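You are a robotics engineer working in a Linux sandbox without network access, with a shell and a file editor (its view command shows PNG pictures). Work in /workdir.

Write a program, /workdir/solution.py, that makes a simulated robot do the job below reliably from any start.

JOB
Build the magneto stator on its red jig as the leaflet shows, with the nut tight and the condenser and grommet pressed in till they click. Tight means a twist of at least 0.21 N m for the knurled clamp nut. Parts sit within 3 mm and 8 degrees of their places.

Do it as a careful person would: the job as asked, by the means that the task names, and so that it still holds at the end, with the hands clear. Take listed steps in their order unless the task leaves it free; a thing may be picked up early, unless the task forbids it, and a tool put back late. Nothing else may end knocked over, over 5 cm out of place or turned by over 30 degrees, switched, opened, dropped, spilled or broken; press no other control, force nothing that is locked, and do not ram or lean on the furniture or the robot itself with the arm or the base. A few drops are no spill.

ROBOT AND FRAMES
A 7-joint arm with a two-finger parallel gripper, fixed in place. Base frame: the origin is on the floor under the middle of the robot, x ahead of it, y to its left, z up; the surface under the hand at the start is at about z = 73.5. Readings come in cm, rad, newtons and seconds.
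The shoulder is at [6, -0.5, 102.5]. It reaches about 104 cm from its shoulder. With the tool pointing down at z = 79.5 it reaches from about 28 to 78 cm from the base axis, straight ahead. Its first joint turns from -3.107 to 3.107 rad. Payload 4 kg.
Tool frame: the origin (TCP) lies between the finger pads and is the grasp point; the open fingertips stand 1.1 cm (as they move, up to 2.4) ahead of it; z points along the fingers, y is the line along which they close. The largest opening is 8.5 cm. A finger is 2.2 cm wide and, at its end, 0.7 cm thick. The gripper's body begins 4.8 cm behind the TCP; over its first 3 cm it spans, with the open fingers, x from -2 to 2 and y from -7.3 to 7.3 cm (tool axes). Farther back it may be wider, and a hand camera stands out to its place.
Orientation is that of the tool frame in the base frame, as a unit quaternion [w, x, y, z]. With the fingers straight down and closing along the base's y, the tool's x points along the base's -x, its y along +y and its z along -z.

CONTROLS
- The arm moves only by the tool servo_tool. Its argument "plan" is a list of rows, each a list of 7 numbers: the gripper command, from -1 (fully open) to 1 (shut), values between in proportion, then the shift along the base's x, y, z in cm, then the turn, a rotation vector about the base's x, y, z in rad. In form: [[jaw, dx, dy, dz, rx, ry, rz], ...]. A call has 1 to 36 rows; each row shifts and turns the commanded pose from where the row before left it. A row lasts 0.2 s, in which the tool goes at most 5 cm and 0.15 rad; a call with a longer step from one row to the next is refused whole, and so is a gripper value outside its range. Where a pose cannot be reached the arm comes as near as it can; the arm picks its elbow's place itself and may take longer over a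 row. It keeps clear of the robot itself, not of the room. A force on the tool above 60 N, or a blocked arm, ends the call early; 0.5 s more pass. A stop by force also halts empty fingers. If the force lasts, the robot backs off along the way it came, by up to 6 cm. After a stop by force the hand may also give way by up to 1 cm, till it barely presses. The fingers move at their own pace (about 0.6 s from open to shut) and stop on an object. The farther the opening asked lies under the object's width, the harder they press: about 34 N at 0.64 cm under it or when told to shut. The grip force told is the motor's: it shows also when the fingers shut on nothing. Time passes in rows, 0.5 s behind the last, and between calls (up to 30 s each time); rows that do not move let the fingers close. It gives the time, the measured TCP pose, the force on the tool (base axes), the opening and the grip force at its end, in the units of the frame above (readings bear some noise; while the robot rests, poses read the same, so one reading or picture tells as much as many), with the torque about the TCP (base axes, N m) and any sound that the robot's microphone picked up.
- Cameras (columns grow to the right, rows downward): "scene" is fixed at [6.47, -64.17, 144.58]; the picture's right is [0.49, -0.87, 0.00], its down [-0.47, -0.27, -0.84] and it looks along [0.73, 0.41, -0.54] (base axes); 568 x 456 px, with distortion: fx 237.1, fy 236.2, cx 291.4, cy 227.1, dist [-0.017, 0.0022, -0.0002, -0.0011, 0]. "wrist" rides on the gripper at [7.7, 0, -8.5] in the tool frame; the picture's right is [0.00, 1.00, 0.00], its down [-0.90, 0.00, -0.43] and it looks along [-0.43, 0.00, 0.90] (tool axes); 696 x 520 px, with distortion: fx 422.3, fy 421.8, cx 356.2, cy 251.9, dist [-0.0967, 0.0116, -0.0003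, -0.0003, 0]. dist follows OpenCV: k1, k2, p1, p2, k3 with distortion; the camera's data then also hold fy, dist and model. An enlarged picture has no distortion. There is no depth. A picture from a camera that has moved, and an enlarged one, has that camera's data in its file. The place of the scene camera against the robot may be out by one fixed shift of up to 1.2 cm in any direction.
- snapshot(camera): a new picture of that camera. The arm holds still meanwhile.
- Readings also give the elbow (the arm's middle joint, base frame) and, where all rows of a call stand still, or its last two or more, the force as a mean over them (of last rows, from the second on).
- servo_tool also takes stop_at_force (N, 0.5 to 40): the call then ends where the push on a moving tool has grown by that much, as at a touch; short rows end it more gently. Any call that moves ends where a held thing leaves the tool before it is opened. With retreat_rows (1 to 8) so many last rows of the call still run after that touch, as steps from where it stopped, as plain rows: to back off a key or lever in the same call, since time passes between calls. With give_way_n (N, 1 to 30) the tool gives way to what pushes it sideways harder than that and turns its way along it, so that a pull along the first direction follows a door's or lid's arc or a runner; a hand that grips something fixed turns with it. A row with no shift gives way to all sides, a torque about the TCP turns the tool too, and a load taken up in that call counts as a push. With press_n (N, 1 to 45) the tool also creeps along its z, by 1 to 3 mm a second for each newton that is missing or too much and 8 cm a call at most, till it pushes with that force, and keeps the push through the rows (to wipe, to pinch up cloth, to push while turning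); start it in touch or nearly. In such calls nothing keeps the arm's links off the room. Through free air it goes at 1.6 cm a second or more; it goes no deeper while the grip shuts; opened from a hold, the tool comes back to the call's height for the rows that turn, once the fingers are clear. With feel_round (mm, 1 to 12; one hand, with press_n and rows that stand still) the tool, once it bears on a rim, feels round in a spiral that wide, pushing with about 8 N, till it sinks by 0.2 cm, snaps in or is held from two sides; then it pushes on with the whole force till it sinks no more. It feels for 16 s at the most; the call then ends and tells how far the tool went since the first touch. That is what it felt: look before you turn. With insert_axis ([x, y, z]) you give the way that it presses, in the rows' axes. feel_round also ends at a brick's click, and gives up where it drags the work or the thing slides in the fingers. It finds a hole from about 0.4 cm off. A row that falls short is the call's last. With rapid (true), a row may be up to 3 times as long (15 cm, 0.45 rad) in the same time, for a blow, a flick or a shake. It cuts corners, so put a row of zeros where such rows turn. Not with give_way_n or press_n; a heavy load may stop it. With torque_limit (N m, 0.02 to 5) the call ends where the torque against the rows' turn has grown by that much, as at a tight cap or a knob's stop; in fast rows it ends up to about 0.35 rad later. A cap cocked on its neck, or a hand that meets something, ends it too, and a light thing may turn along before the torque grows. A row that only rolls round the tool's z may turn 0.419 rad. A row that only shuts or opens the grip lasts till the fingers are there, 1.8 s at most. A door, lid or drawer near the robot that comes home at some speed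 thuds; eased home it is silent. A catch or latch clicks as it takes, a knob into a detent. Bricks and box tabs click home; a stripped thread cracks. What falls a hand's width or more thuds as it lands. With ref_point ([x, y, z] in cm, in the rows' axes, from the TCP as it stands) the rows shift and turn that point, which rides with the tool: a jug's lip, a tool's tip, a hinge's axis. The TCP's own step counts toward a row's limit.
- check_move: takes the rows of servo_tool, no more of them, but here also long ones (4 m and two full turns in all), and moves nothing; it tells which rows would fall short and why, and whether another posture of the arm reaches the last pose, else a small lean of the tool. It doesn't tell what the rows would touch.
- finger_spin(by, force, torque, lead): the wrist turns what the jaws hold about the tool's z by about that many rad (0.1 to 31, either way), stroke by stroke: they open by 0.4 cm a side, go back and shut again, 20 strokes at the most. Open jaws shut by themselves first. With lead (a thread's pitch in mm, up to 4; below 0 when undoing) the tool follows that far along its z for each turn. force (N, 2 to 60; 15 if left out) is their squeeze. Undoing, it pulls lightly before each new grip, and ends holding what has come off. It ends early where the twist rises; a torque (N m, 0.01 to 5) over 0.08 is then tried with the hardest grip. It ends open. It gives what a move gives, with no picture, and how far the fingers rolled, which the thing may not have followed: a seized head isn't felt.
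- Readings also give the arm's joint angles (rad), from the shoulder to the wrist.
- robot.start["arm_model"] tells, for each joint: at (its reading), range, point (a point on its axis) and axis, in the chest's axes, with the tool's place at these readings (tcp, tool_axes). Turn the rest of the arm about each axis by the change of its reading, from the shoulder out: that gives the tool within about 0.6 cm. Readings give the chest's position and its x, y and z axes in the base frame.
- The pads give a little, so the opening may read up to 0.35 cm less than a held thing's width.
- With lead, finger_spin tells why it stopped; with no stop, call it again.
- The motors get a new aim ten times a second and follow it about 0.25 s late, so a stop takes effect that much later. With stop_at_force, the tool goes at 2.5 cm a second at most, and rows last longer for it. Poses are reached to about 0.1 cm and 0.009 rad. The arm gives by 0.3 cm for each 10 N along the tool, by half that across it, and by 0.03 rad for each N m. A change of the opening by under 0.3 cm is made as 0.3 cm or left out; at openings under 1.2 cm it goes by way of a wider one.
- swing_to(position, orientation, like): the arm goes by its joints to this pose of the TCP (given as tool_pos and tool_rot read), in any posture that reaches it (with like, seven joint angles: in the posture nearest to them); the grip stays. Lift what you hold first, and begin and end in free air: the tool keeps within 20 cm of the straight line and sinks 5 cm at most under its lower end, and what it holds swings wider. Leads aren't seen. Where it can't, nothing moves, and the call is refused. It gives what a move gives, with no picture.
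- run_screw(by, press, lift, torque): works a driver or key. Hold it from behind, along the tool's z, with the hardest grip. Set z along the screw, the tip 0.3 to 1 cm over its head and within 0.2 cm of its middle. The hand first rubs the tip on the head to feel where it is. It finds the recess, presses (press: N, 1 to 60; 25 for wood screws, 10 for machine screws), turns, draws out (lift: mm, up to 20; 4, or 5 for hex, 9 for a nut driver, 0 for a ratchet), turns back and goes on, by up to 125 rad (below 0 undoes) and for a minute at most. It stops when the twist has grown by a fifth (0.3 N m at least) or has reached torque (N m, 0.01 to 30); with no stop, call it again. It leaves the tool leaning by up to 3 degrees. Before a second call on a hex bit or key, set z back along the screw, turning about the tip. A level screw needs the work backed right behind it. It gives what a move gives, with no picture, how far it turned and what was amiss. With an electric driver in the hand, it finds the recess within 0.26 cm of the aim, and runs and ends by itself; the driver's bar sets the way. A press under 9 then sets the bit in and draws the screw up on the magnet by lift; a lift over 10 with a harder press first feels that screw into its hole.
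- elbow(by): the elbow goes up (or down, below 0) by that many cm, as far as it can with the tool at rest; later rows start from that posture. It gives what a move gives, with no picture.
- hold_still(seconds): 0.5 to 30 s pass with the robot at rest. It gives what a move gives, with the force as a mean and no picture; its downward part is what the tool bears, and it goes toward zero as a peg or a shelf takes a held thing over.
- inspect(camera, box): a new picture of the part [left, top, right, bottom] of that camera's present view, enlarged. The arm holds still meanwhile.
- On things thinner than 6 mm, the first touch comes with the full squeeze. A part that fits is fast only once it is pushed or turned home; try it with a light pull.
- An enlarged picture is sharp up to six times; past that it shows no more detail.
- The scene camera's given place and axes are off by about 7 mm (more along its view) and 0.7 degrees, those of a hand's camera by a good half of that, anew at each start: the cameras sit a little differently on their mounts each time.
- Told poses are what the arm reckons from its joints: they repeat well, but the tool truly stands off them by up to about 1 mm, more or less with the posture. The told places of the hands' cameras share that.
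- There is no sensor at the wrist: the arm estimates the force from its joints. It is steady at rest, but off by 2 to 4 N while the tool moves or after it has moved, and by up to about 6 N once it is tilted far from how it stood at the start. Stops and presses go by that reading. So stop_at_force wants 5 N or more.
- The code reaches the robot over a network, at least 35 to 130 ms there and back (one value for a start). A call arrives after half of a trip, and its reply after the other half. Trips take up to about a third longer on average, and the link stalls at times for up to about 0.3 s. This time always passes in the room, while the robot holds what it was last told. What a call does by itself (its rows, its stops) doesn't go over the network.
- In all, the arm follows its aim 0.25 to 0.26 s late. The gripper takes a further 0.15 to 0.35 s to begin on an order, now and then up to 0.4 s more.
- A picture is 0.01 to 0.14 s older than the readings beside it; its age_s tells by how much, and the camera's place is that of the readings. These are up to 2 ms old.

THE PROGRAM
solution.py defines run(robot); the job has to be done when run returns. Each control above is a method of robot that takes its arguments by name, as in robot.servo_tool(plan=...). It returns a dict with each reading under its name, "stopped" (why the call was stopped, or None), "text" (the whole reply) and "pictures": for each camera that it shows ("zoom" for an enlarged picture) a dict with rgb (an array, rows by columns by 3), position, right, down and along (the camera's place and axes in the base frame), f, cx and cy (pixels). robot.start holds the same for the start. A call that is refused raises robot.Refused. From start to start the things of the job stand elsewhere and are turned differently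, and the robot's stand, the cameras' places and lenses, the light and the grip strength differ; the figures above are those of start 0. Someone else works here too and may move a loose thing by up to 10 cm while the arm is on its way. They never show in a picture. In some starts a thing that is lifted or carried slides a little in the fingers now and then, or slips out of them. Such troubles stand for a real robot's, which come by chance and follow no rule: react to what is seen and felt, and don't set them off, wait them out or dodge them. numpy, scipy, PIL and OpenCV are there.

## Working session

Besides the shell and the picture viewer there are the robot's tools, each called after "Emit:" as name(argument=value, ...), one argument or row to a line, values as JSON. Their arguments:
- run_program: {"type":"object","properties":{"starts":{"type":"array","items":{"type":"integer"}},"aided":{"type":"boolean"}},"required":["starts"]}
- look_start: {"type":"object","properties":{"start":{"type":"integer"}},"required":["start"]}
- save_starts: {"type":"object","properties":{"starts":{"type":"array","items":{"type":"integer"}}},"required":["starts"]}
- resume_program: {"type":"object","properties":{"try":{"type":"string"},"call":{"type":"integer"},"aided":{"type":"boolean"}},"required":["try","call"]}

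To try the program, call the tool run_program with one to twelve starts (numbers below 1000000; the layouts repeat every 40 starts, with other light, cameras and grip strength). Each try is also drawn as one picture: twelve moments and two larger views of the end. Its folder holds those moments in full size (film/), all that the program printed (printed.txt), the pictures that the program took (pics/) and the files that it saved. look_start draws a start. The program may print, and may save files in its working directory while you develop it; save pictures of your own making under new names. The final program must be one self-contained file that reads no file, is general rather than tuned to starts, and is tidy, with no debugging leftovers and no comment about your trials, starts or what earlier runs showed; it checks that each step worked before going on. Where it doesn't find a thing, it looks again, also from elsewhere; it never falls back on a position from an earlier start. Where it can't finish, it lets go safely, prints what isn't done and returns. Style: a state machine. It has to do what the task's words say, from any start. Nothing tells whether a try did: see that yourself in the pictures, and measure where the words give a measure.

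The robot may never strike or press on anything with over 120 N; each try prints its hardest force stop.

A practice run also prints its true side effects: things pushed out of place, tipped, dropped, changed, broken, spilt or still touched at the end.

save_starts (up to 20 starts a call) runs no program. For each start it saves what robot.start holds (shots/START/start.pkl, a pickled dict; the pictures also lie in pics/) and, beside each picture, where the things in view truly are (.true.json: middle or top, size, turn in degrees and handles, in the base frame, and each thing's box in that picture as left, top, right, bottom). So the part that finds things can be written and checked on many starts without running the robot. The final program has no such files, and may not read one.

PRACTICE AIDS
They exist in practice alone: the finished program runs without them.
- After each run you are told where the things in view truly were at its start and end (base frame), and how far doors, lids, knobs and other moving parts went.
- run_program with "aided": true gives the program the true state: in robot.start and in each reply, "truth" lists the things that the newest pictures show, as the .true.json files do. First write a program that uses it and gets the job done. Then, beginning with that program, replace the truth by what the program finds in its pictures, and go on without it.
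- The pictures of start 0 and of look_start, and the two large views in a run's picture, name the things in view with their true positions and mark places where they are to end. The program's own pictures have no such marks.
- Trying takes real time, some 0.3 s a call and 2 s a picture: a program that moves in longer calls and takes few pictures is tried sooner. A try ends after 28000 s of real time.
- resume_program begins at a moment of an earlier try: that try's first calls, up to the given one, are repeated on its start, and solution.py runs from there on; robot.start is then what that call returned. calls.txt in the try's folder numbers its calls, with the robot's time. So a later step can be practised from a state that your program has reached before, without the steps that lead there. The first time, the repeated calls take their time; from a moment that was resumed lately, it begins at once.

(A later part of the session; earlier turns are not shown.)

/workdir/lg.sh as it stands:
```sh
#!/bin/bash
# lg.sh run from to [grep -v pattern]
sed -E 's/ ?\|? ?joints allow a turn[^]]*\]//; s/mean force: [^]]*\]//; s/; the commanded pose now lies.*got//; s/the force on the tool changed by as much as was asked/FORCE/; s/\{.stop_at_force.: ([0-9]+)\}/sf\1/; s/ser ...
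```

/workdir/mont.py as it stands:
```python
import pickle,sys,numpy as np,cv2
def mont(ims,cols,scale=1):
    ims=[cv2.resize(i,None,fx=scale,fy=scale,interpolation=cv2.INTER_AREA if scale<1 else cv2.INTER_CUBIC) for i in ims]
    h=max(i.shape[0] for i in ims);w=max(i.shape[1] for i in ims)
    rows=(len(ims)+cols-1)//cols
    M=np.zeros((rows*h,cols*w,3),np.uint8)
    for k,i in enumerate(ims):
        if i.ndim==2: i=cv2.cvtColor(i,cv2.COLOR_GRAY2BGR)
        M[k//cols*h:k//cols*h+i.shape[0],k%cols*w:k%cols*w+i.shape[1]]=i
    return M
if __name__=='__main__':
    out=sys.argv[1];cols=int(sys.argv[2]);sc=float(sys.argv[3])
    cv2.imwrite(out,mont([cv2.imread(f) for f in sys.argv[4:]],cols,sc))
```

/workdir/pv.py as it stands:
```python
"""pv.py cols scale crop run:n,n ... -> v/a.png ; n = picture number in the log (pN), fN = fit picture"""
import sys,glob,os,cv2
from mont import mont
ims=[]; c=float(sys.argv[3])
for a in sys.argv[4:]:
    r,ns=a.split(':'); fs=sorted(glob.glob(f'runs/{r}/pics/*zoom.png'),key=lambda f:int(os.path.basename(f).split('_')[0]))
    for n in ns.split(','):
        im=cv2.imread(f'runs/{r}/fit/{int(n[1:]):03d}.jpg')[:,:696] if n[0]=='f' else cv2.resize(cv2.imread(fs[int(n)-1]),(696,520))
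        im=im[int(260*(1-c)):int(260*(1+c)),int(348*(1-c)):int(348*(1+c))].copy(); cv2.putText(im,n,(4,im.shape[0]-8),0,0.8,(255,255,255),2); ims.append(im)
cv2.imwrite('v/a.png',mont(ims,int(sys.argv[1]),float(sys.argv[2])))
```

```bash
cd /workdir && for s in 2 7 9 10 12 14; do echo "== $s"; ./lg.sh 015_start$s | awk '/INSERT (grommet|condenser)/{f=1} /CHOOSE|REVIEW/{f=0} f{print}' | grep -E "INSERT|sf28|sf40|sf7|feel|seated|PRESS" | cut -c1-210 | head -16; done
```

```text
== 2
1185.9 INSERT grommet p181 
1189.3 #626 13 sf7 [-3.11 5.38 3.57] F [ 2. -1. 0.] w 1.68 e131 q7 1.4 | stopped in row 13: FORCE
1193.0 #627 20 sf28 [-3.1 5.39 3.56] F [ 2. -2. 1.] w 1.68 e131 q7 1.4 | stopped in row 16: FORCE
1200.8 fit209 seated sup 0.88 seen 29 shift [0.03 0.03 0.19] turn [-0.1 -0.1 -0. ]
1200.8 PRESS grommet p183 
1211.6 #636 26 sf40 [-3.11 5.18 4.17] F [-2. -1. 4.] w 0.0 e132 q7 0.5 | heard: snap | stopped in row 21: FORCE
1217.3 fit211 seated sup 0.80 seen 26 shift [ 0.02 -0.14 -0.12] turn [-0.1 -1.1 0.3]
1217.3 fit212 seated sup 0.79 seen 26 shift [ 0.02 -0.14 -0.62] turn [-0.2 -1. 0.4]
1274.8 INSERT condenser p194 
1277.3 #674 13 sf7 [ 3.12 -5.35 4.34] F [ 3. 0. -0.] w 1.6 e129 q7 -0.8 | stopped in row 9: FORCE
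1286.1 #675 2 {'press_n': 10, 'feel_round': 3, 'insert_axis': array([ 0., -0., -1.])} [ 3.04 -5.48 3.98] F [ 2. 0. -1.] w 1.6 e130 q7 -0.8 | the tool went since the first touch: [-0.1, -0.1, 0.02] | stopped in 
1290.7 #676 20 sf28 [ 3.09 -5.44 3.65] F [ 4. 0. -1.] w 1.56 e129 q7 -0.8 | heard: snap | stopped in row 20: FORCE
1297.8 fit224 seated sup 0.91 seen 36 shift [-0.01 0.04 0.05] turn [ 0.4 -0.2 0.1]
== 7
1076.2 INSERT grommet p168 
1079.5 #565 13 sf7 [-3.26 5.35 3.46] F [ 2. -0. 3.] w 1.68 e133 q7 1.4 | stopped in row 13: FORCE
1083.4 #566 20 sf28 [-3.22 5.37 3.33] F [ 1. -1. 3.] w 1.68 e133 q7 1.4 | heard: snap | stopped in row 17: FORCE
1090.7 fit185 seated sup 0.93 seen 29 shift [0. 0.03 0.08] turn [ 0.1 -0.3 0.2]
1172.1 INSERT condenser p183 
1175.8 #621 13 sf7 [ 3.43 -5.74 3.92] F [ 0. -2. 3.] w 1.55 e130 q7 -0.8 | stopped in row 13: FORCE
1180.3 #622 20 sf28 [ 3.46 -5.77 3.62] F [ 0. -2. 6.] w 1.55 e130 q7 -0.8 | stopped in row 20: FORCE
1187.5 fit200 seated sup 0.97 seen 37 shift [0.02 0.01 0.15] turn [-0.5 -0.4 0.3]
1187.5 PRESS condenser p185 
1198.3 #631 26 sf40 [ 3.63 -5.26 5.97] F [0. 0. 6.] w 0.0 e133 q7 0.1 | stopped in row 25: FORCE
1202.8 fit202 seated sup 0.99 seen 36 shift [-0. -0. 0.14] turn [-0.4 0.3 0.4]
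1202.8 PRESS condenser p187 
1213.9 #639 26 sf40 [ 3.54 -5.18 5.95] F [ 1. -1. 6.] w 0.0 e132 q7 -0.3 | stopped in row 24: FORCE
1220.5 fit204 seated sup 0.99 seen 36 shift [0.02 0. 0.17] turn [-0.1 -0.4 0. ]
1220.5 PRESS condenser p189 
1231.4 #647 26 sf40 [ 3.6 -5.09 5.94] F [-1. -1. 6.] w 0.0 e133 q7 1.0 | stopped in row 24: FORCE
== 9
1140.4 INSERT grommet p166 
1143.6 #565 13 sf7 [-3.38 5.44 3.52] F [ 0. -1. 2.] w 1.68 e133 q7 1.5 | stopped in row 13: FORCE
1147.6 #566 20 sf28 [-3.37 5.44 3.33] F [ 1. -0. 0.] w 1.68 e133 q7 1.4 | heard: snap | stopped in row 17: FORCE
1155.1 fit200 seated sup 0.90 seen 29 shift [-0.01 -0. 0.01] turn [ 0.1 -0.6 -0. ]
1239.9 INSERT condenser p181 
1243.2 #621 13 sf7 [ 3.27 -5.24 3.98] F [2. 1. 2.] w 1.6 e129 q7 -0.7 | stopped in row 13: FORCE
1247.8 #622 20 sf28 [ 3.28 -5.31 3.65] F [3. 0. 3.] w 1.55 e129 q7 -0.6 | heard: snap | stopped in row 19: FORCE
1255.0 fit215 seated sup 0.95 seen 36 shift [ 0.02 -0.02 0.05] turn [-0.2 -0.5 -0.1]
== 10
1279.5 INSERT grommet p201 
1282.8 #693 13 sf7 [-3.23 5.34 3.52] F [2. 1. 2.] w 1.68 e127 q7 1.3 | stopped in row 13: FORCE
1286.7 #694 20 sf28 [-3.25 5.35 3.4 ] F [-0. 0. 3.] w 1.68 e127 q7 1.3 | heard: snap | stopped in row 17: FORCE
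1293.2 fit232 seated sup 0.89 seen 29 shift [0. 0.02 0.08] turn [ 0.2 -0.3 -0. ]
1370.6 INSERT condenser p216 
1373.8 #749 13 sf7 [ 3.13 -5.53 3.9 ] F [0. 1. 7.] w 1.56 e129 q7 -1.0
1378.3 #750 20 sf28 [ 3.14 -5.52 3.7 ] F [0. 1. 3.] w 1.56 e128 q7 -1.0 | heard: snap | stopped in row 20: FORCE
1385.5 fit247 seated sup 0.98 seen 36 shift [ 0.01 -0.01 0.03] turn [-0.3 -0.4 0.4]
== 12
1308.6 INSERT grommet p189 
1312.2 #654 13 sf7 [-3.23 5.22 3.52] F [-1. -0. 2.] w 1.68 e133 q7 -1.1 | stopped in row 13: FORCE
1316.8 #655 20 sf28 [-3.24 5.24 3.07] F [-1. -0. 2.] w 1.68 e133 q7 -1.1 | heard: snap | stopped in row 20: FORCE
1324.4 fit215 seated sup 0.96 seen 29 shift [0.04 0.03 0.1 ] turn [-0.2 -0.5 -0.1]
1376.6 INSERT condenser p200 
1379.2 #694 13 sf7 [ 2.99 -5.62 4.35] F [-0. -0. 1.] w 1.6 e131 q7 -0.9 | stopped in row 10: FORCE
1388.2 #695 2 {'press_n': 10, 'feel_round': 3, 'insert_axis': array([-0., 0., -1.])} [ 2.87 -5.68 3.98] F [-0. 1. 2.] w 1.6 e131 q7 -0.9 | the tool went since the first touch: [-0.12, -0.06, 0.02] | stopped in 
1393.0 #696 20 sf28 [ 2.92 -5.65 3.62] F [1. 1. 2.] w 1.6 e131 q7 -0.9 | heard: snap | stopped in row 20: FORCE
1400.2 fit227 seated sup 0.98 seen 36 shift [ 0.01 -0.01 0.04] turn [-0.5 -0.7 -0.4]
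== 14
1382.8 INSERT grommet p212 
1385.8 #728 13 sf7 [-3.62 5.38 3.58] F [ 1. -2. 1.] w 1.67 e132 q7 2.0 | stopped in row 12: FORCE
1390.3 #729 20 sf28 [-3.63 5.35 3.13] F [ 0. -2. 1.] w 1.67 e131 q7 2.0 | heard: snap | stopped in row 19: FORCE
1397.3 fit251 seated sup 0.86 seen 29 shift [-0.01 0. 0.04] turn [-0.2 -0.2 -0.1]
1451.5 INSERT condenser p228 
1454.6 #770 13 sf7 [ 3.19 -5.58 3.85] F [-0. -1. 2.] w 1.56 e123 q7 -0.6 | stopped in row 13: FORCE
1459.3 #771 20 sf28 [ 3.22 -5.61 3.62] F [-2. -0. 3.] w 1.56 e123 q7 -0.6 | heard: snap | stopped in row 20: FORCE
1466.6 fit260 seated sup 0.93 seen 36 shift [-0.01 -0.02 0.06] turn [-0.2 -0.1 0.3]
```

```bash
cd /workdir && sed -n '619,624p' runs/015_start7/calls.txt | cut -c1-200; cat > solution.py <<'E'
import numpy as np
def run(robot):
    def show(tag,r): print(tag,r['time_s'],r['tool_pos'],np.round(r['contact_force']),r['grip_width'],r.get('heard'),r['stopped'])
    show('s',robot.start)
    for f in (15,22,28,34,40,45):
        r=robot.servo_tool(plan=[[1,0,0,0,0,0,0]]*6,press_n=f,insert_axis=[0,0,-1]); show(f,r)
        if r.get('heard'): break
    r=robot.servo_tool(plan=[[1,0,0,0,0,0,0]]*3); show('rest',r)
    r=robot.servo_tool(plan=[[0.45,0,0,0,0,0,0]]); show('open',r)
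E
```

```text
619 1171.2 s inspect
620 1172.1 s servo_tool
621 1175.8 s servo_tool
622 1180.3 s servo_tool
623 1181.5 s servo_tool
624 1182.7 s servo_tool
```

Emit:
resume_program(
  try="015_start7",
  call=621,
)

```text
start 7: the program ran to its end; ended at 1187 s after 6 calls; force stops 0; side effects: none; picture: runs/016_start7/film.png
truly, at the start (base frame, cm): stator back plate middle [65.0, 30.5, 75.1], turned -90.0 degrees; six pole core middle [46.6, 22.3, 75.5], turned -154.0 degrees; thick clamp washer middle [51.5, 34.5, 75.5], turned -90.0 degrees; green charge coil middle [43.7, -3.4, 74.6], turned 145.0 degrees; white locking peg middle [41.9, 0.5, 74.6], turned 55.0 degrees; copper lighting coil middle [66.0, -10.5, 75.6], turned 14.0 degrees; white locking peg middle [59.7, -9.1, 75.6], turned 115.0 degrees; copper lighting coil middle [59.5, -22.7, 75.6], turned -19.0 degrees; white locking peg middle [49.8, 2.5, 75.6], turned 99.0 degrees; blue battery coil middle [48.8, -27.3, 74.6], turned -161.0 degrees; white locking peg middle [70.1, -3.5, 75.6], turned 6.0 degrees; copper lighting coil middle [57.0, -12.5, 75.6], turned -90.0 degrees; white locking peg middle [55.4, -26.9, 74.6], turned -84.0 degrees; copper lighting coil middle [67.2, -23.7, 75.6], turned 121.0 degrees; white locking peg middle [52.7, -16.3, 75.6], turned -109.0 degrees; black pulse pickup middle [70.1, 18.1, 75.3], turned -3.0 degrees
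truly, at the end (base frame, cm): stator back plate middle [58.0, 7.0, 78.3], turned -90.0 degrees; six pole core middle [58.0, 7.0, 79.9], turned -151.0 degrees; thick clamp washer middle [58.0, 7.0, 81.1], turned -125.0 degrees; green charge coil middle [57.9, 3.6, 79.4], turned 89.0 degrees; white locking peg middle [53.7, 4.6, 79.8], turned -57.0 degrees; copper lighting coil middle [55.1, 5.3, 79.4], turned 29.0 degrees; blue battery coil middle [58.0, 10.4, 79.4], turned -91.0 degrees; copper lighting coil middle [55.1, 8.8, 79.4], turned -31.0 degrees; copper lighting coil middle [60.9, 5.2, 79.4], turned 149.0 degrees; black pulse pickup middle [64.2, 7.0, 78.8], turned -89.0 degrees; yellow terminal block middle [51.9, 6.9, 79.0], turned 91.0 degrees; knurled clamp nut middle [58.0, 7.0, 82.0], turned 47.0 degrees; silver condenser middle [61.1, 1.8, 79.7], turned 119.0 degrees; red stator jig middle [58.0, 7.0, 78.6], turned -90.0 degrees; stator parts board middle [60.0, 7.0, 74.8], turned -90.0 degrees; stator leaflet middle [87.4, 4.6, 86.8], turned -89.0 degrees
s 1175.8 [61.37, 1.19, 81.49] [ 0. -2.  3.] 1.55 None stopped in row 13: the force on the tool changed by as much as was asked; the commanded pose now lies on the row's line, as far along as the tool got
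15 1177.5 [61.39, 1.18, 81.47] [-2. -1. 15.] 1.55 None None
22 1179.3 [61.39, 1.18, 81.46] [-4. -1. 22.] 1.55 None None
28 1181.1 [61.4, 1.15, 81.15] [-7. -2. 26.] 1.55 None None
34 1182.9 [61.4, 1.15, 81.12] [-9. -2. 33.] 1.55 snap None
rest 1184.1 [61.4, 1.15, 81.12] [-9. -2. 33.] 1.55 None None
open 1186.5 [61.4, 1.15, 81.2] [-1. -2.  3.] 2.31 pop None
```

```bash
cd /workdir; ls runs/016_start7 runs/016_start7/film; grep -l "pop" runs/*/log.txt; grep -h "heard" runs/01[345]*/log.txt | sed -E 's/.*heard: ([a-z ,]+).*/\1/' | sort | uniq -c
```

```text
runs/016_start7:
calls.txt
film
film.png
printed.txt
solution.py

runs/016_start7/film:
00_0s.png
01_27s.png
02_73s.png
03_99s.png
04_135s.png
05_196s.png
06_300s.png
07_515s.png
08_636s.png
09_787s.png
10_1085s.png
11_1187s.png
      1  241.4    KEYS {'heard': 'snap'}
      1  403.6    KEYS {'heard': 'snap'}
      1  490.1    KEYS {'heard': 'snap'}
      1  505.2    KEYS {'heard': 'snap'}
      1  575.3    KEYS {'heard': 'snap'}
      5 snap
     11 snap 
```

View /workdir/runs/016_start7/film.png

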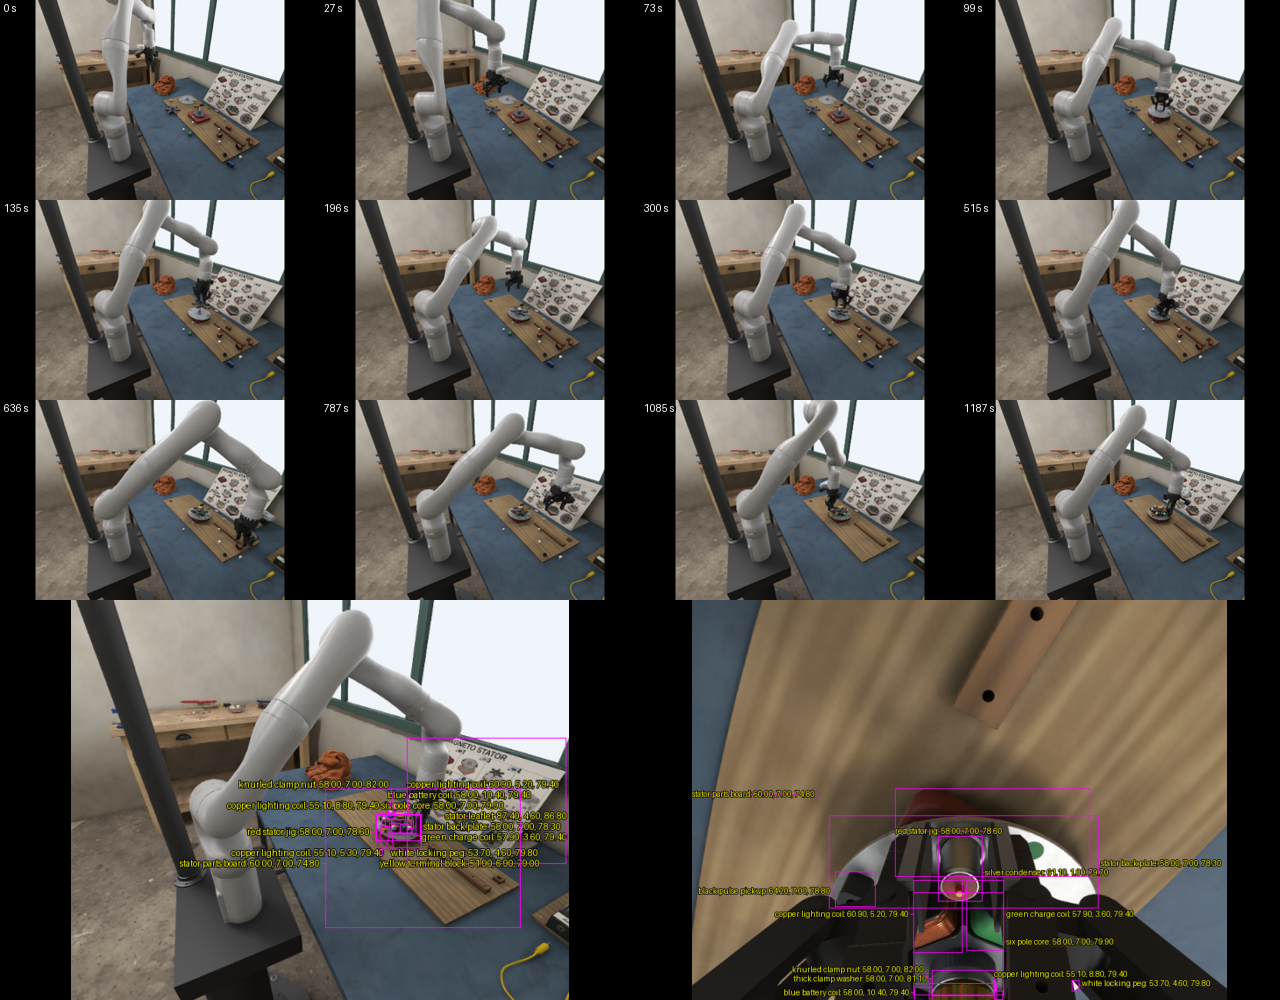

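```bash
cd /workdir && cat > solution.py <<'E'
import numpy as np
def run(robot):
    def show(tag,r): print(tag,r['time_s'],r['tool_pos'],np.round(r['contact_force']),np.round(r['moment'],2),r['grip_width'],r.get('heard'),str(r['stopped'])[:20])
    show('s',robot.start)
    r=robot.servo_tool(plan=[[1,0,0,-0.12,0,0,0]]*26,stop_at_force=40); show('sf40',r)
    r=robot.servo_tool(plan=[[1,0,0,0,0,0,0]]*3); show('rest',r)
    r=robot.servo_tool(plan=[[0.45,0,0,0,0,0,0]]); show('open',r)
    r=robot.servo_tool(plan=[[0.45,0,0,1,0,0,0]]*3); show('up',r)
E
```

```text
(no output)
```

Emit:
resume_program(
  try="015_start7",
  call=621,
)

```text
start 7: the program ran to its end; ended at 1185 s after 4 calls; force stops 0; side effects: none; picture: runs/017_start7/film.png
truly, at the start (base frame, cm): stator back plate middle [65.0, 30.5, 75.1], turned -90.0 degrees; six pole core middle [46.6, 22.3, 75.5], turned -154.0 degrees; thick clamp washer middle [51.5, 34.5, 75.5], turned -90.0 degrees; green charge coil middle [43.7, -3.4, 74.6], turned 145.0 degrees; white locking peg middle [41.9, 0.5, 74.6], turned 55.0 degrees; copper lighting coil middle [66.0, -10.5, 75.6], turned 14.0 degrees; white locking peg middle [59.7, -9.1, 75.6], turned 115.0 degrees; copper lighting coil middle [59.5, -22.7, 75.6], turned -19.0 degrees; white locking peg middle [49.8, 2.5, 75.6], turned 99.0 degrees; blue battery coil middle [48.8, -27.3, 74.6], turned -161.0 degrees; white locking peg middle [70.1, -3.5, 75.6], turned 6.0 degrees; copper lighting coil middle [57.0, -12.5, 75.6], turned -90.0 degrees; white locking peg middle [55.4, -26.9, 74.6], turned -84.0 degrees; copper lighting coil middle [67.2, -23.7, 75.6], turned 121.0 degrees; white locking peg middle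 [52.7, -16.3, 75.6], turned -109.0 degrees; black pulse pickup middle [70.1, 18.1, 75.3], turned -3.0 degrees
truly, at the end (base frame, cm): stator back plate middle [58.0, 7.0, 78.3], turned -90.0 degrees; six pole core middle [58.0, 7.0, 79.9], turned -151.0 degrees; thick clamp washer middle [58.0, 7.0, 81.1], turned -125.0 degrees; green charge coil middle [57.9, 3.6, 79.4], turned 89.0 degrees; white locking peg middle [53.8, 9.6, 79.8], turned 112.0 degrees; copper lighting coil middle [55.1, 5.3, 79.4], turned 29.0 degrees; blue battery coil middle [58.0, 10.4, 79.4], turned -91.0 degrees; white locking peg middle [58.1, 11.9, 79.8], turned -126.0 degrees; copper lighting coil middle [55.1, 8.8, 79.4], turned -31.0 degrees; copper lighting coil middle [60.9, 5.2, 79.4], turned 149.0 degrees; black pulse pickup middle [64.2, 7.0, 78.8], turned -90.0 degrees; yellow terminal block middle [51.9, 6.9, 79.0], turned 91.0 degrees; knurled clamp nut middle [58.0, 7.0, 82.0], turned 47.0 degrees; silver condenser middle [61.0, 1.8, 79.7], turned 119.0 degrees; red stator jig middle [58.0, 7.0, 78.6], turned -90.0 degrees; stator parts board middle [60.0, 7.0, 74.8], turned -90.0 degrees
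s 1175.8 [61.37, 1.19, 81.49] [ 0. -2.  3.] [ 0.24 -0.22  0.07] 1.55 None stopped in row 13: t
sf40 1181.1 [61.41, 1.16, 81.17] [-1. -1.  8.] [ 0.35 -0.07 -0.13] 1.55 None stopped in row 24: t
rest 1182.3 [61.37, 1.19, 81.18] [ 1. -1.  4.] [ 0.31 -0.06 -0.09] 1.55 None None
open 1183.8 [61.29, 1.19, 81.04] [ 0. -2.  2.] [ 0.23 -0.13 -0.05] 2.31 None None
up 1185.0 [61.29, 1.21, 84.06] [-1. -1.  2.] [ 0.21 -0.23  0.09] 2.31 None None
```

```bash
cd /workdir && cat > solution.py <<'E'
import numpy as np
def run(robot):
    def show(tag,r): print(tag,r['tool_pos'],np.round(r['contact_force']),np.round(r['moment'],2),r['grip_width'],r.get('heard'),str(r['stopped'])[:20])
    show('s',robot.start)
    for f in (15,22,26,30,34,40,45):
        r=robot.servo_tool(plan=[[1,0,0,0,0,0,0]]*4,press_n=f,insert_axis=[-0.25,0,-0.968]); show(f,r)
        if r.get('heard'): break
    r=robot.servo_tool(plan=[[1,0,0,0,0,0,0]]*4,press_n=8,insert_axis=[-0.25,0,-0.968]); show('8',r)
    r=robot.servo_tool(plan=[[0.45,0,0,0,0,0,0]]); show('open',r)
    r=robot.servo_tool(plan=[[0.45,0,0,1,0,0,0]]*3); show('up',r)
E
```

```text
(no output)
```

Emit:
resume_program(
  try="015_start7",
  call=621,
)

```text
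start 7: the program ran to its end; ended at 1186 s after 7 calls; force stops 0; side effects: none; picture: runs/018_start7/film.png
truly, at the start (base frame, cm): stator back plate middle [65.0, 30.5, 75.1], turned -90.0 degrees; six pole core middle [46.6, 22.3, 75.5], turned -154.0 degrees; thick clamp washer middle [51.5, 34.5, 75.5], turned -90.0 degrees; green charge coil middle [43.7, -3.4, 74.6], turned 145.0 degrees; white locking peg middle [41.9, 0.5, 74.6], turned 55.0 degrees; copper lighting coil middle [66.0, -10.5, 75.6], turned 14.0 degrees; white locking peg middle [59.7, -9.1, 75.6], turned 115.0 degrees; copper lighting coil middle [59.5, -22.7, 75.6], turned -19.0 degrees; white locking peg middle [49.8, 2.5, 75.6], turned 99.0 degrees; blue battery coil middle [48.8, -27.3, 74.6], turned -161.0 degrees; white locking peg middle [70.1, -3.5, 75.6], turned 6.0 degrees; copper lighting coil middle [57.0, -12.5, 75.6], turned -90.0 degrees; white locking peg middle [55.4, -26.9, 74.6], turned -84.0 degrees; copper lighting coil middle [67.2, -23.7, 75.6], turned 121.0 degrees; white locking peg middle [52.7, -16.3, 75.6], turned -109.0 degrees; black pulse pickup middle [70.1, 18.1, 75.3], turned -3.0 degrees
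truly, at the end (base frame, cm): stator back plate middle [58.0, 7.0, 78.3], turned -90.0 degrees; six pole core middle [58.0, 7.0, 79.9], turned -151.0 degrees; thick clamp washer middle [58.0, 7.0, 81.1], turned -125.0 degrees; green charge coil middle [57.9, 3.6, 79.4], turned 89.0 degrees; white locking peg middle [53.8, 9.6, 79.8], turned 112.0 degrees; copper lighting coil middle [55.0, 5.3, 79.4], turned 29.0 degrees; blue battery coil middle [58.0, 10.4, 79.4], turned -91.0 degrees; white locking peg middle [58.1, 11.9, 79.8], turned -126.0 degrees; copper lighting coil middle [55.1, 8.8, 79.4], turned -31.0 degrees; copper lighting coil middle [60.9, 5.2, 79.4], turned 149.0 degrees; black pulse pickup middle [64.1, 7.0, 78.8], turned -90.0 degrees; yellow terminal block middle [51.9, 6.9, 79.0], turned 91.0 degrees; knurled clamp nut middle [58.0, 7.0, 82.0], turned 47.0 degrees; silver condenser middle [61.0, 1.8, 79.6], turned 119.0 degrees; red stator jig middle [58.0, 7.0, 78.6], turned -90.0 degrees; stator parts board middle [60.0, 7.0, 74.8], turned -90.0 degrees
s [61.37, 1.19, 81.49] [ 0. -2.  3.] [ 0.24 -0.22  0.07] 1.55 None stopped in row 13: t
15 [61.29, 1.17, 81.45] [ 0. -1. 14.] [ 0.26 -0.1  -0.04] 1.55 None None
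22 [61.31, 1.17, 81.44] [ 1. -1. 23.] [ 0.31 -0.03 -0.09] 1.55 None None
26 [61.33, 1.15, 81.32] [ 1. -2. 25.] [ 0.38  0.07 -0.04] 1.55 None None
30 [61.3, 1.19, 81.14] [-0.  0. 30.] [0.22 0.18 0.04] 1.55 snap None
8 [61.32, 1.22, 81.15] [ 4. -1.  8.] [ 0.11 -0.1  -0.08] 1.55 None None
open [61.32, 1.22, 81.15] [ 1. -1.  2.] [ 0.14 -0.05 -0.07] 2.31 None None
up [61.11, 1.19, 83.74] [ 1. -2.  0.] [ 0.28 -0.19  0.12] 2.31 None None
```

```bash
cd /workdir && sed -n '148,150p' runs/015_start7/calls.txt
cat > solution.py <<'E'
import numpy as np
def run(robot):
    def nut(tag):
        r=robot.snapshot(camera='wrist')
        print(tag,[{k:v for k,v in t.items() if k not in('box','name','size')} for t in r['truth'] if 'nut' in t['name'] or 'core' in t['name'] or 'jig' in t['name']] if isinstance(r['truth'],list) else r['truth'])
    nut('s')
    r=robot.servo_tool(plan=[[-0.035,0,0,0.2,0,0,0]])
    for k in range(3):
        r=robot.finger_spin(by=31,force=20,torque=0.35,lead=1.25)
        print(r['time_s'],r['tool_pos'][2],r.get('fingers rolled'),r.get('strokes'),r.get('heard'),r['stopped']); nut(k)
E
```

```text
148 405.3 s finger_spin
149 406.1 s servo_tool
150 436.1 s finger_spin
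```

Emit:
resume_program(
  try="015_start7",
  call=148,
  aided=true,
)

```text
start 7: the program ran to its end; ended at 478 s after 8 calls; force stops 0; side effects: none; picture: runs/019_start7/film.png
truly, at the start (base frame, cm): stator back plate middle [65.0, 30.5, 75.1], turned -90.0 degrees; six pole core middle [46.6, 22.3, 75.5], turned -154.0 degrees; thick clamp washer middle [51.5, 34.5, 75.5], turned -90.0 degrees; green charge coil middle [43.7, -3.4, 74.6], turned 145.0 degrees; white locking peg middle [41.9, 0.5, 74.6], turned 55.0 degrees; copper lighting coil middle [66.0, -10.5, 75.6], turned 14.0 degrees; white locking peg middle [59.7, -9.1, 75.6], turned 115.0 degrees; copper lighting coil middle [59.5, -22.7, 75.6], turned -19.0 degrees; white locking peg middle [49.8, 2.5, 75.6], turned 99.0 degrees; blue battery coil middle [48.8, -27.3, 74.6], turned -161.0 degrees; white locking peg middle [70.1, -3.5, 75.6], turned 6.0 degrees; copper lighting coil middle [57.0, -12.5, 75.6], turned -90.0 degrees; white locking peg middle [55.4, -26.9, 74.6], turned -84.0 degrees; copper lighting coil middle [67.2, -23.7, 75.6], turned 121.0 degrees; white locking peg middle [52.7, -16.3, 75.6], turned -109.0 degrees; black pulse pickup middle [70.1, 18.1, 75.3], turned -3.0 degrees
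truly, at the end (base frame, cm): stator back plate middle [58.0, 7.0, 78.3], turned -90.0 degrees; six pole core middle [58.0, 7.0, 79.9], turned -151.0 degrees; thick clamp washer middle [58.0, 7.0, 81.1], turned -125.0 degrees; green charge coil middle [43.7, -3.4, 74.6], turned 145.0 degrees; white locking peg middle [41.9, 0.5, 74.6], turned 55.0 degrees; copper lighting coil middle [66.0, -10.5, 75.6], turned 14.0 degrees; white locking peg middle [59.7, -9.1, 75.6], turned 115.0 degrees; copper lighting coil middle [59.5, -22.7, 75.6], turned -19.0 degrees; white locking peg middle [49.8, 2.5, 75.6], turned 99.0 degrees; blue battery coil middle [48.8, -27.3, 74.6], turned -161.0 degrees; white locking peg middle [70.1, -3.5, 75.6], turned 6.0 degrees; copper lighting coil middle [57.0, -12.5, 75.6], turned -90.0 degrees; white locking peg middle [55.4, -26.9, 74.6], turned -84.0 degrees; copper lighting coil middle [67.2, -23.7, 75.6], turned 121.0 degrees; white locking peg middle [52.7, -16.3, 75.6], turned -109.0 degrees; black pulse pickup middle [70.1, 18.1, 75.3], turned -3.0 degrees
s [{'centre': [58.0, 7.0, 79.9], 'yaw': -151.0, 'tilt': 0, 'foot_top_z': [78.9, 80.9]}]
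417.9 83.93 0.017 2 None the twist at the wrist rose to the torque asked for
0 [{'centre': [58.0, 7.0, 79.9], 'yaw': -151.0, 'tilt': 0, 'foot_top_z': [78.9, 80.9]}]
455.1 83.95 3.159 5 None the twist at the wrist rose to the torque asked for
1 [{'centre': [58.0, 7.0, 79.9], 'yaw': -151.0, 'tilt': 0, 'foot_top_z': [78.9, 80.9]}]
478.1 83.93 1.187 4 None the twist at the wrist rose to the torque asked for
2 [{'centre': [58.0, 7.0, 79.9], 'yaw': -151.0, 'tilt': 0, 'foot_top_z': [78.9, 80.9]}]
```

```bash
cd /workdir && cat > solution.py <<'E'
import numpy as np
def run(robot):
    def nut(tag):
        robot.servo_tool(plan=[[-0.035,0,0,2,0,0,0]]*4)
        r=robot.snapshot(camera='wrist')
        print(tag,[(t['centre'],t['yaw']) for t in r['truth'] if 'nut' in t['name']])
        robot.servo_tool(plan=[[-0.035,0,0,-1,0,0,0]]*8)
    robot.servo_tool(plan=[[-0.035,0,0,0.1,0,0,0]])
    nut('s')
    for k in range(3):
        r=robot.finger_spin(by=31,force=(20,20,40)[k],torque=0.35,lead=1.25)
        print(r['time_s'],r['tool_pos'][2],r.get('fingers rolled'),r.get('strokes'),r.get('heard'),r['stopped']); nut(k)
E
```

```text
(no output)
```

Emit:
resume_program(
  try="015_start7",
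  call=148,
  aided=true,
)

```text
start 7: the program ran to its end; ended at 518 s after 16 calls; force stops 0; side effects: none; picture: runs/020_start7/film.png
truly, at the start (base frame, cm): stator back plate middle [65.0, 30.5, 75.1], turned -90.0 degrees; six pole core middle [46.6, 22.3, 75.5], turned -154.0 degrees; thick clamp washer middle [51.5, 34.5, 75.5], turned -90.0 degrees; green charge coil middle [43.7, -3.4, 74.6], turned 145.0 degrees; white locking peg middle [41.9, 0.5, 74.6], turned 55.0 degrees; copper lighting coil middle [66.0, -10.5, 75.6], turned 14.0 degrees; white locking peg middle [59.7, -9.1, 75.6], turned 115.0 degrees; copper lighting coil middle [59.5, -22.7, 75.6], turned -19.0 degrees; white locking peg middle [49.8, 2.5, 75.6], turned 99.0 degrees; blue battery coil middle [48.8, -27.3, 74.6], turned -161.0 degrees; white locking peg middle [70.1, -3.5, 75.6], turned 6.0 degrees; copper lighting coil middle [57.0, -12.5, 75.6], turned -90.0 degrees; white locking peg middle [55.4, -26.9, 74.6], turned -84.0 degrees; copper lighting coil middle [67.2, -23.7, 75.6], turned 121.0 degrees; white locking peg middle [52.7, -16.3, 75.6], turned -109.0 degrees; black pulse pickup middle [70.1, 18.1, 75.3], turned -3.0 degrees
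truly, at the end (base frame, cm): stator back plate middle [58.0, 7.0, 78.3], turned -90.0 degrees; six pole core middle [58.0, 7.0, 79.9], turned -151.0 degrees; thick clamp washer middle [58.0, 7.0, 81.1], turned -125.0 degrees; green charge coil middle [43.7, -3.4, 74.6], turned 145.0 degrees; white locking peg middle [41.9, 0.5, 74.6], turned 55.0 degrees; copper lighting coil middle [66.0, -10.5, 75.6], turned 14.0 degrees; white locking peg middle [59.7, -9.1, 75.6], turned 115.0 degrees; copper lighting coil middle [59.5, -22.7, 75.6], turned -19.0 degrees; white locking peg middle [49.8, 2.5, 75.6], turned 99.0 degrees; blue battery coil middle [48.8, -27.3, 74.6], turned -161.0 degrees; white locking peg middle [70.1, -3.5, 75.6], turned 6.0 degrees; copper lighting coil middle [57.0, -12.5, 75.6], turned -90.0 degrees; white locking peg middle [55.4, -26.9, 74.6], turned -84.0 degrees; copper lighting coil middle [67.2, -23.7, 75.6], turned 121.0 degrees; white locking peg middle [52.7, -16.3, 75.6], turned -109.0 degrees; black pulse pickup middle [70.1, 18.1, 75.3], turned -3.0 degrees
s []
421.5 83.73 0.017 2 None the twist at the wrist rose to the torque asked for
0 []
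436.9 83.64 0.017 2 None the twist at the wrist rose to the torque asked for
1 []
513.9 83.65 9.442 8 None the twist at the wrist rose to the torque asked for
2 []
```

```bash
cd /workdir && cat > solution.py <<'E'
import numpy as np
from scipy.spatial.transform import Rotation
def run(robot):
    def yaw(r):
        w,x,y,z=r['tool_rot']; R=Rotation.from_quat([x,y,z,w]).as_matrix(); return round(float(np.arctan2(R[1,0],R[0,0])),3)
    def nut(tag):
        robot.servo_tool(plan=[[-1,0,0,3,0,0,0]]*4)
        out=[]
        for c in ('wrist','scene'):
            r=robot.snapshot(camera=c); out+=[(c,len(r['truth']),[(t['centre'],t['yaw']) for t in r['truth'] if 'nut' in t['name']])]
        print(tag,out)
        robot.servo_tool(plan=[[-0.035,0,0,-1,0,0,0]]*12)
    robot.servo_tool(plan=[[-0.035,0,0,0.2,0,0,0]])
    nut('s')
    for lim in (0.25,0.35,0.45):
        r=robot.servo_tool(plan=[[1,0,0,0,0,0,0]]); a=yaw(r); m=r['moment'][2]
        r=robot.servo_tool(plan=[[1,0,0,0,0,0,-0.02]]*25,torque_limit=lim)
        print(lim,'turn',round(yaw(r)-a,3),'Mz',m,r['moment'][2],r['grip_width'],r.get('heard'),str(r['stopped'])[:60])
        r=robot.servo_tool(plan=[[-0.035,0,0,0,0,0,0]]); print('  open Mz',r['moment'][2])
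    nut('e')
E
```

```text
(no output)
```

Emit:
resume_program(
  try="015_start7",
  call=148,
  aided=true,
)

```text
start 7: the program ran to its end; ended at 435 s after 18 calls; force stops 0; side effects: none; picture: runs/021_start7/film.png
truly, at the start (base frame, cm): stator back plate middle [65.0, 30.5, 75.1], turned -90.0 degrees; six pole core middle [46.6, 22.3, 75.5], turned -154.0 degrees; thick clamp washer middle [51.5, 34.5, 75.5], turned -90.0 degrees; green charge coil middle [43.7, -3.4, 74.6], turned 145.0 degrees; white locking peg middle [41.9, 0.5, 74.6], turned 55.0 degrees; copper lighting coil middle [66.0, -10.5, 75.6], turned 14.0 degrees; white locking peg middle [59.7, -9.1, 75.6], turned 115.0 degrees; copper lighting coil middle [59.5, -22.7, 75.6], turned -19.0 degrees; white locking peg middle [49.8, 2.5, 75.6], turned 99.0 degrees; blue battery coil middle [48.8, -27.3, 74.6], turned -161.0 degrees; white locking peg middle [70.1, -3.5, 75.6], turned 6.0 degrees; copper lighting coil middle [57.0, -12.5, 75.6], turned -90.0 degrees; white locking peg middle [55.4, -26.9, 74.6], turned -84.0 degrees; copper lighting coil middle [67.2, -23.7, 75.6], turned 121.0 degrees; white locking peg middle [52.7, -16.3, 75.6], turned -109.0 degrees; black pulse pickup middle [70.1, 18.1, 75.3], turned -3.0 degrees
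truly, at the end (base frame, cm): stator back plate middle [58.0, 7.0, 78.3], turned -90.0 degrees; six pole core middle [58.0, 7.0, 79.9], turned -151.0 degrees; thick clamp washer middle [58.0, 7.0, 81.1], turned -125.0 degrees; green charge coil middle [43.7, -3.4, 74.6], turned 145.0 degrees; white locking peg middle [41.9, 0.5, 74.6], turned 55.0 degrees; copper lighting coil middle [66.0, -10.5, 75.6], turned 14.0 degrees; white locking peg middle [59.7, -9.1, 75.6], turned 115.0 degrees; copper lighting coil middle [59.5, -22.7, 75.6], turned -19.0 degrees; white locking peg middle [49.8, 2.5, 75.6], turned 99.0 degrees; blue battery coil middle [48.8, -27.3, 74.6], turned -161.0 degrees; white locking peg middle [70.1, -3.5, 75.6], turned 6.0 degrees; copper lighting coil middle [57.0, -12.5, 75.6], turned -90.0 degrees; white locking peg middle [55.4, -26.9, 74.6], turned -84.0 degrees; copper lighting coil middle [67.2, -23.7, 75.6], turned 121.0 degrees; white locking peg middle [52.7, -16.3, 75.6], turned -109.0 degrees; black pulse pickup middle [70.1, 18.1, 75.3], turned -3.0 degrees
s [('wrist', 16, []), ('scene', 16, [])]
0.25 turn -0.028 Mz -0.01 -0.13 2.97 None stopped in row 3: the torque grew by the amount asked; the c
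  open Mz -0.03
0.35 turn -0.07 Mz 0.06 -0.08 2.97 None stopped in row 5: the torque grew by the amount asked; the c
  open Mz 0.0
0.45 turn -0.423 Mz -0.06 -0.19 2.97 None stopped in row 23: the torque grew by the amount asked; the 
  open Mz -0.08
e [('wrist', 16, []), ('scene', 16, [])]
```

```bash
cd /workdir
grep -c "PICK" runs/01[1-5]*/log.txt | tr '\n' ' '; echo; grep -H "RECOVER" runs/01[1-5]*/log.txt | cut -c1-130; ./lg.sh 015_start10 1005 1045 | cut -c1-210 | grep -v "^.*refit_carrier"
```

```text
runs/011_start0/log.txt:10 runs/011_start1/log.txt:8 runs/011_start5/log.txt:7 runs/013_start0/log.txt:14 runs/013_start1/log.txt:5 runs/013_start2/log.txt:0 runs/013_start3/log.txt:9 runs/013_start4/log.txt:16 runs/013_start5/log.txt:13 runs/015_start10/log.txt:31 runs/015_start12/log.txt:28 runs/015_start14/log.txt:30 runs/015_start2/log.txt:27 runs/015_start6/log.txt:27 runs/015_start7/log.txt:25 runs/015_start8/log.txt:14 runs/015_start9/log.txt:23 
runs/011_start0/log.txt: 185.8 RECOVER nut no room to grip 
runs/011_start0/log.txt: 215.0 RECOVER nut no room to grip 
runs/013_start0/log.txt: 438.0 RECOVER grommet no free way p99 
runs/013_start2/log.txt:  31.0 RECOVER  the arm did not arrive p9 
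runs/013_start2/log.txt:  33.0 RECOVER  the arm did not arrive p9 
runs/013_start2/log.txt:  35.1 RECOVER  the arm did not arrive p9 
runs/013_start2/log.txt:  37.0 RECOVER  the arm did not arrive p9 
runs/015_start6/log.txt: 215.0 RECOVER nut the part has left the fingers p44 
runs/015_start8/log.txt: 199.8 RECOVER nut the part has left the fingers p44 
runs/015_start9/log.txt: 519.9 RECOVER green coil the arm did not arrive p60 
1010.0 #524 2 {'press_n': 10, 'feel_round': 3, 'insert_axis': array([ 0., 0., -1.])} [ 5.25 -3.2 5.07] F [2. 1. 2.] w 1.15 e127 q7 -0.7 | the tool went since the first touch: [0.42, -0.4, -1.17] | stopped in ro
1011.2 #525 1 [ 5.25 -3.2 5.06] F [2. 2. 2.] w 1.84 e127 q7 -0.7 
1012.3 #526 3 [ 5.22 -3.21 10.09] F [0. 1. 2.] w 1.84 e129 q7 -0.6
1012.3 CHECK peg p151 
1013.9 #527 5 [ 8.06 -5.34 14.73] F [1. 1. 1.] w 8.51 e127 q7 -0.7
1016.8 #529 11 [ 3.51 -7.22 14.83] F [1. 1. 2.] w 8.51 e132 q7 -1.6
1016.8 fit170 seated sup 0.42 seen 18 shift [-0.09 -0.02 0.32] turn [-0.1 -1. -0.1]
1016.8 fit171 seated sup 0.42 seen 18 shift [-0.02 0.02 0.1 ] turn [ 0.2 -1.5 -0.1]
1016.8 fit172 seated sup 0.40 seen 18 shift [-0.02 -0.02 -0.31] turn [ 0.7 -1. 0. ]
1019.3 #531 7 [ 6.09 -9.72 14.2 ] F [1. 1. 1.] w 8.51 e129 q7 -2.1
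1022.3 #533 11 [11.41 -4.49 14.13] F [2. 0. 1.] w 8.51 e122 q7 -1.2
1022.3 fit174 seated sup 0.40 seen 18 shift [-0.06 0.01 0.28] turn [ 0.2 -0.2 0.1]
1022.3 fit175 seated sup 0.40 seen 18 shift [-0.02 -0.03 0.3 ] turn [-0.1 -0.3 -0.1]
1022.3 fit176 seated sup 0.38 seen 20 shift [-0.05 -0.01 0.41] turn [ 0.1 -1.5 0. ]
1024.6 #535 7 [ 3.55 -7.33 14.83] F [1. 2. 1.] w 8.51 e132 q7 -1.6
1026.7 #537 7 [-4.84 -4.55 12.74] F [1. 1. 1.] w 8.51 e138 q7 -1.9
1026.7 fit178 seated sup 0.32 seen 15 shift [-0. -0.1 0.01] turn [1. 0. 0.1]
1026.7 fit179 seated sup 0.29 seen 17 shift [-0.02 -0.01 0.21] turn [-0.7 -0.7 0.1]
1026.7 fit180 seated sup 0.29 seen 17 shift [-0.03 -0.03 -0.08] turn [ 0.1 0.1 -0. ]
1026.7 CHOOSE peg p157 
1026.7 SEARCH peg p157 
1029.0 #539 7 [ -3.24 -12.08 21.31] F [1. 0. 1.] w 8.51 e137 q7 -2.0
1029.0 study terminal block [12.5 1.5 -2.2] t0 s23/0.98; pickup [17.1 -9. -3.6] t90 s20/0.93; condenser [11.1 -2.3 -2.4] t90 s16/0.82; peg [ 9.3 -8.4 -2.6] t90 s11/0.93
1029.0 CHOOSE peg p158 
1029.0 LOCATE peg p158 
1033.4 #541 7 [ 5.89 -12.07 10.45] F [2. 0. 2.] w 8.51 e128 q7 -2.1
1035.6 #543 7 [ 3.23 -4.04 9.84] F [1. 0. 1.] w 8.51 e130 q7 -2.7
1035.6 study peg [ 9.4 -8.3 -2.6] t90 s11/0.90
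1035.6 PICK peg p160 
1035.6 plan w2.20 tilt0 camlo u0.00 d0.40 play0.55
1040.6 #545 9 [ 9.38 -8.36 2.64] F [ 1. -0. -0.] w 3.29 e122 q7 -2.2
1040.6 fit181 pick sup 0.66 seen 10 shift [0.12 0.08 0.01] turn [ 0. -0. 0.1]
1041.6 #547 1 [ 9.47 -8.27 1.71] F [0. 2. 1.] w 3.29 e121 q7 -2.2
1043.9 #548 9 sf7 [ 9.54 -8.26 -0.49] F [0. 1. 1.] w 3.29 e120 q7 -2.2
```

```bash
cd /workdir && ./lg.sh 015_start14 1397 1440 | grep -v "#" | cut -c1-170; ./lg.sh 015_start9 505 530 | cut -c1-200 | head -24
```

```text
1397.3 fit250 refit_carrier sup 0.97 seen 62 shift [0.02 0.07 0.03] turn [ 0.2 -0. 0.5]
1397.3 fit251 seated sup 0.86 seen 29 shift [-0.01 0. 0.04] turn [-0.2 -0.2 -0.1]
1397.3 NEXT_SEAT grommet p214 (real 2022 cpu 113)
1397.3 CHOOSE condenser p214 
1397.3 LOCATE condenser p214 
1402.9 study 
1402.9 CHOOSE condenser p216 
1402.9 SEARCH condenser p216 
1406.2 study condenser [ 12.6 -23.2 -1.7] t37 s8/0.78
1406.2 CHOOSE condenser p217 
1406.2 LOCATE condenser p217 
1411.8 study 
1411.8 CHOOSE condenser p219 
1411.8 SEARCH condenser p219 
1415.7 study condenser [ 12.3 -23.4 -1.6] t38 s9/0.82
1415.7 CHOOSE condenser p220 
1415.7 LOCATE condenser p220 
1421.5 study 
1421.5 CHOOSE condenser p222 
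1421.5 SEARCH condenser p222 
1425.4 study condenser [ 12.3 -23.4 -1.6] t37 s9/0.82
1425.4 CHOOSE condenser p223 
1425.4 LOCATE condenser p223 
1430.4 study condenser [ 12. -22.8 -1.7] t0 s9/0.90
1430.4 PICK condenser p225 
1430.4 plan w1.60 tilt5 camlo u-0.30 d0.80 play0.55
1434.9 fit252 pick sup 0.90 seen 20 shift [ 0. -0.03 0.01] turn [0.2 0.2 0.7]
 514.1 #188 2 {'press_n': 10, 'feel_round': 3, 'insert_axis': array([0.01, 1. , 0. ])} [ 0.02 -3.59 3.52] F [ 3. -8. 4.] w 2.79 e132 q7 1.3 | the tool went since the first touch: [0.16, 0.19, -0.03]
 515.5 #189 4 [-0.1 -3.89 3.55] F [3. 1. 6.] w 2.79 e132 q7 1.3
 517.4 #190 1 [-0.11 -3.89 3.54] F [ 2. -1. 1.] w 3.4 e132 q7 1.3 
 518.6 #191 3 [-0.09 -6.28 3.47] F [2. 2. 4.] w 3.4 e132 q7 1.4
 518.6 PUSH_COIL green coil p60 
 519.9 #192 3 [-0.21 -7.72 6.17] F [ 2. -1. -2.] w 1.99 e133 q7 1.4
 519.9 RECOVER green coil the arm did not arrive p60 
 521.1 #193 3 [-0.21 -7.78 10.19] F [ 0. -1. 1.] w 1.99 e135 q7 1.4
 521.1 CHECK green coil p60 
 523.0 #194 6 [-6.85 -0.23 13.25] F [ 1. -2. -2.] w 8.53 e139 q7 1.5
 526.0 #196 11 [ 3.71 0.2 13.84] F [ 2. -0. 0.] w 8.53 e134 q7 0.7
 526.0 fit53 refit_carrier sup 0.39 seen 88 shift [-0.08 -0.01 -0.02] turn [ 0.1 -0. -1.9]
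 526.0 fit54 seated sup 0.81 seen 34 shift [-0.04 -0.25 0.01] turn [1.5 1.2 0.8]
 526.0 PUSH_COIL green coil p62 
 528.9 #198 10 [-0.06 -7.59 6.43] F [2. 0. 2.] w 1.95 e133 q7 1.4
```

```bash
cd /workdir && ./lg.sh 015_start10 990 1011 | cut -c1-300 | tail -18; python3 pv.py 4 0.5 1 015_start10:150,151,152,153 015_start14:215,216,218,224
```

```text
 990.2 #516 4 [ 4.57 -25.69 4.21] F [2. 1. 1.] w 1.15 e124 q7 -2.0
 990.2 CARRY peg p149 
 995.1 #517 21 [ 4.87 -2.83 7.74] F [0. 0. 2.] w 1.15 e128 q7 -0.6
 995.1 ALIGN peg p149 
 995.1 fit163 refit_grip sup 0.94 seen 8 shift [ 0.02 -0.01 0.05] turn [0.4 0.5 0.1]
 995.1 fit164 refit_grip sup 0.96 seen 8 shift [-0.02 -0.01 0.09] turn [0.4 0.5 0.6]
 995.1 fit165 refit_carrier sup 0.98 seen 19 shift [-0.07 0.04 0.01] turn [-0. -0. -0.]
 996.0 #519 1 [ 4.73 -2.83 7.74] F [1. 1. 1.] w 1.15 e128 q7 -0.7
 997.4 #520 4 sf7 [ 4.7 -2.83 6.53] F [0. 1. 3.] w 1.15 e128 q7 -0.7
 997.4 fit166 refit_grip sup 0.95 seen 8 shift [-0.01 -0. 0.01] turn [0. 0.1 0. ]
 997.4 fit167 refit_grip sup 0.95 seen 8 shift [-0.02 -0. 0.03] turn [0. 0.1 0.1]
 997.4 fit168 refit_carrier sup 0.91 seen 20 shift [0.01 0. 0.01] turn [-0. 0. -0.]
 998.3 #522 1 sf7 [ 4.72 -2.83 6.58] F [0. 1. 3.] w 1.15 e128 q7 -0.7
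 998.3 INSERT peg p151 
1001.0 #523 13 sf7 [ 4.79 -2.81 6.25] F [0. 2. 2.] w 1.15 e128 q7 -0.7 | stopped in row 11: FORCE
1010.0 #524 2 {'press_n': 10, 'feel_round': 3, 'insert_axis': array([ 0., 0., -1.])} [ 5.25 -3.2 5.07] F [2. 1. 2.] w 1.15 e127 q7 -0.7 | the tool went since the first touch: [0.42, -0.4, -1.17] | stopped in row 2: it sank and bears again, or is held from two sides; the commanded pose is now the mea
```

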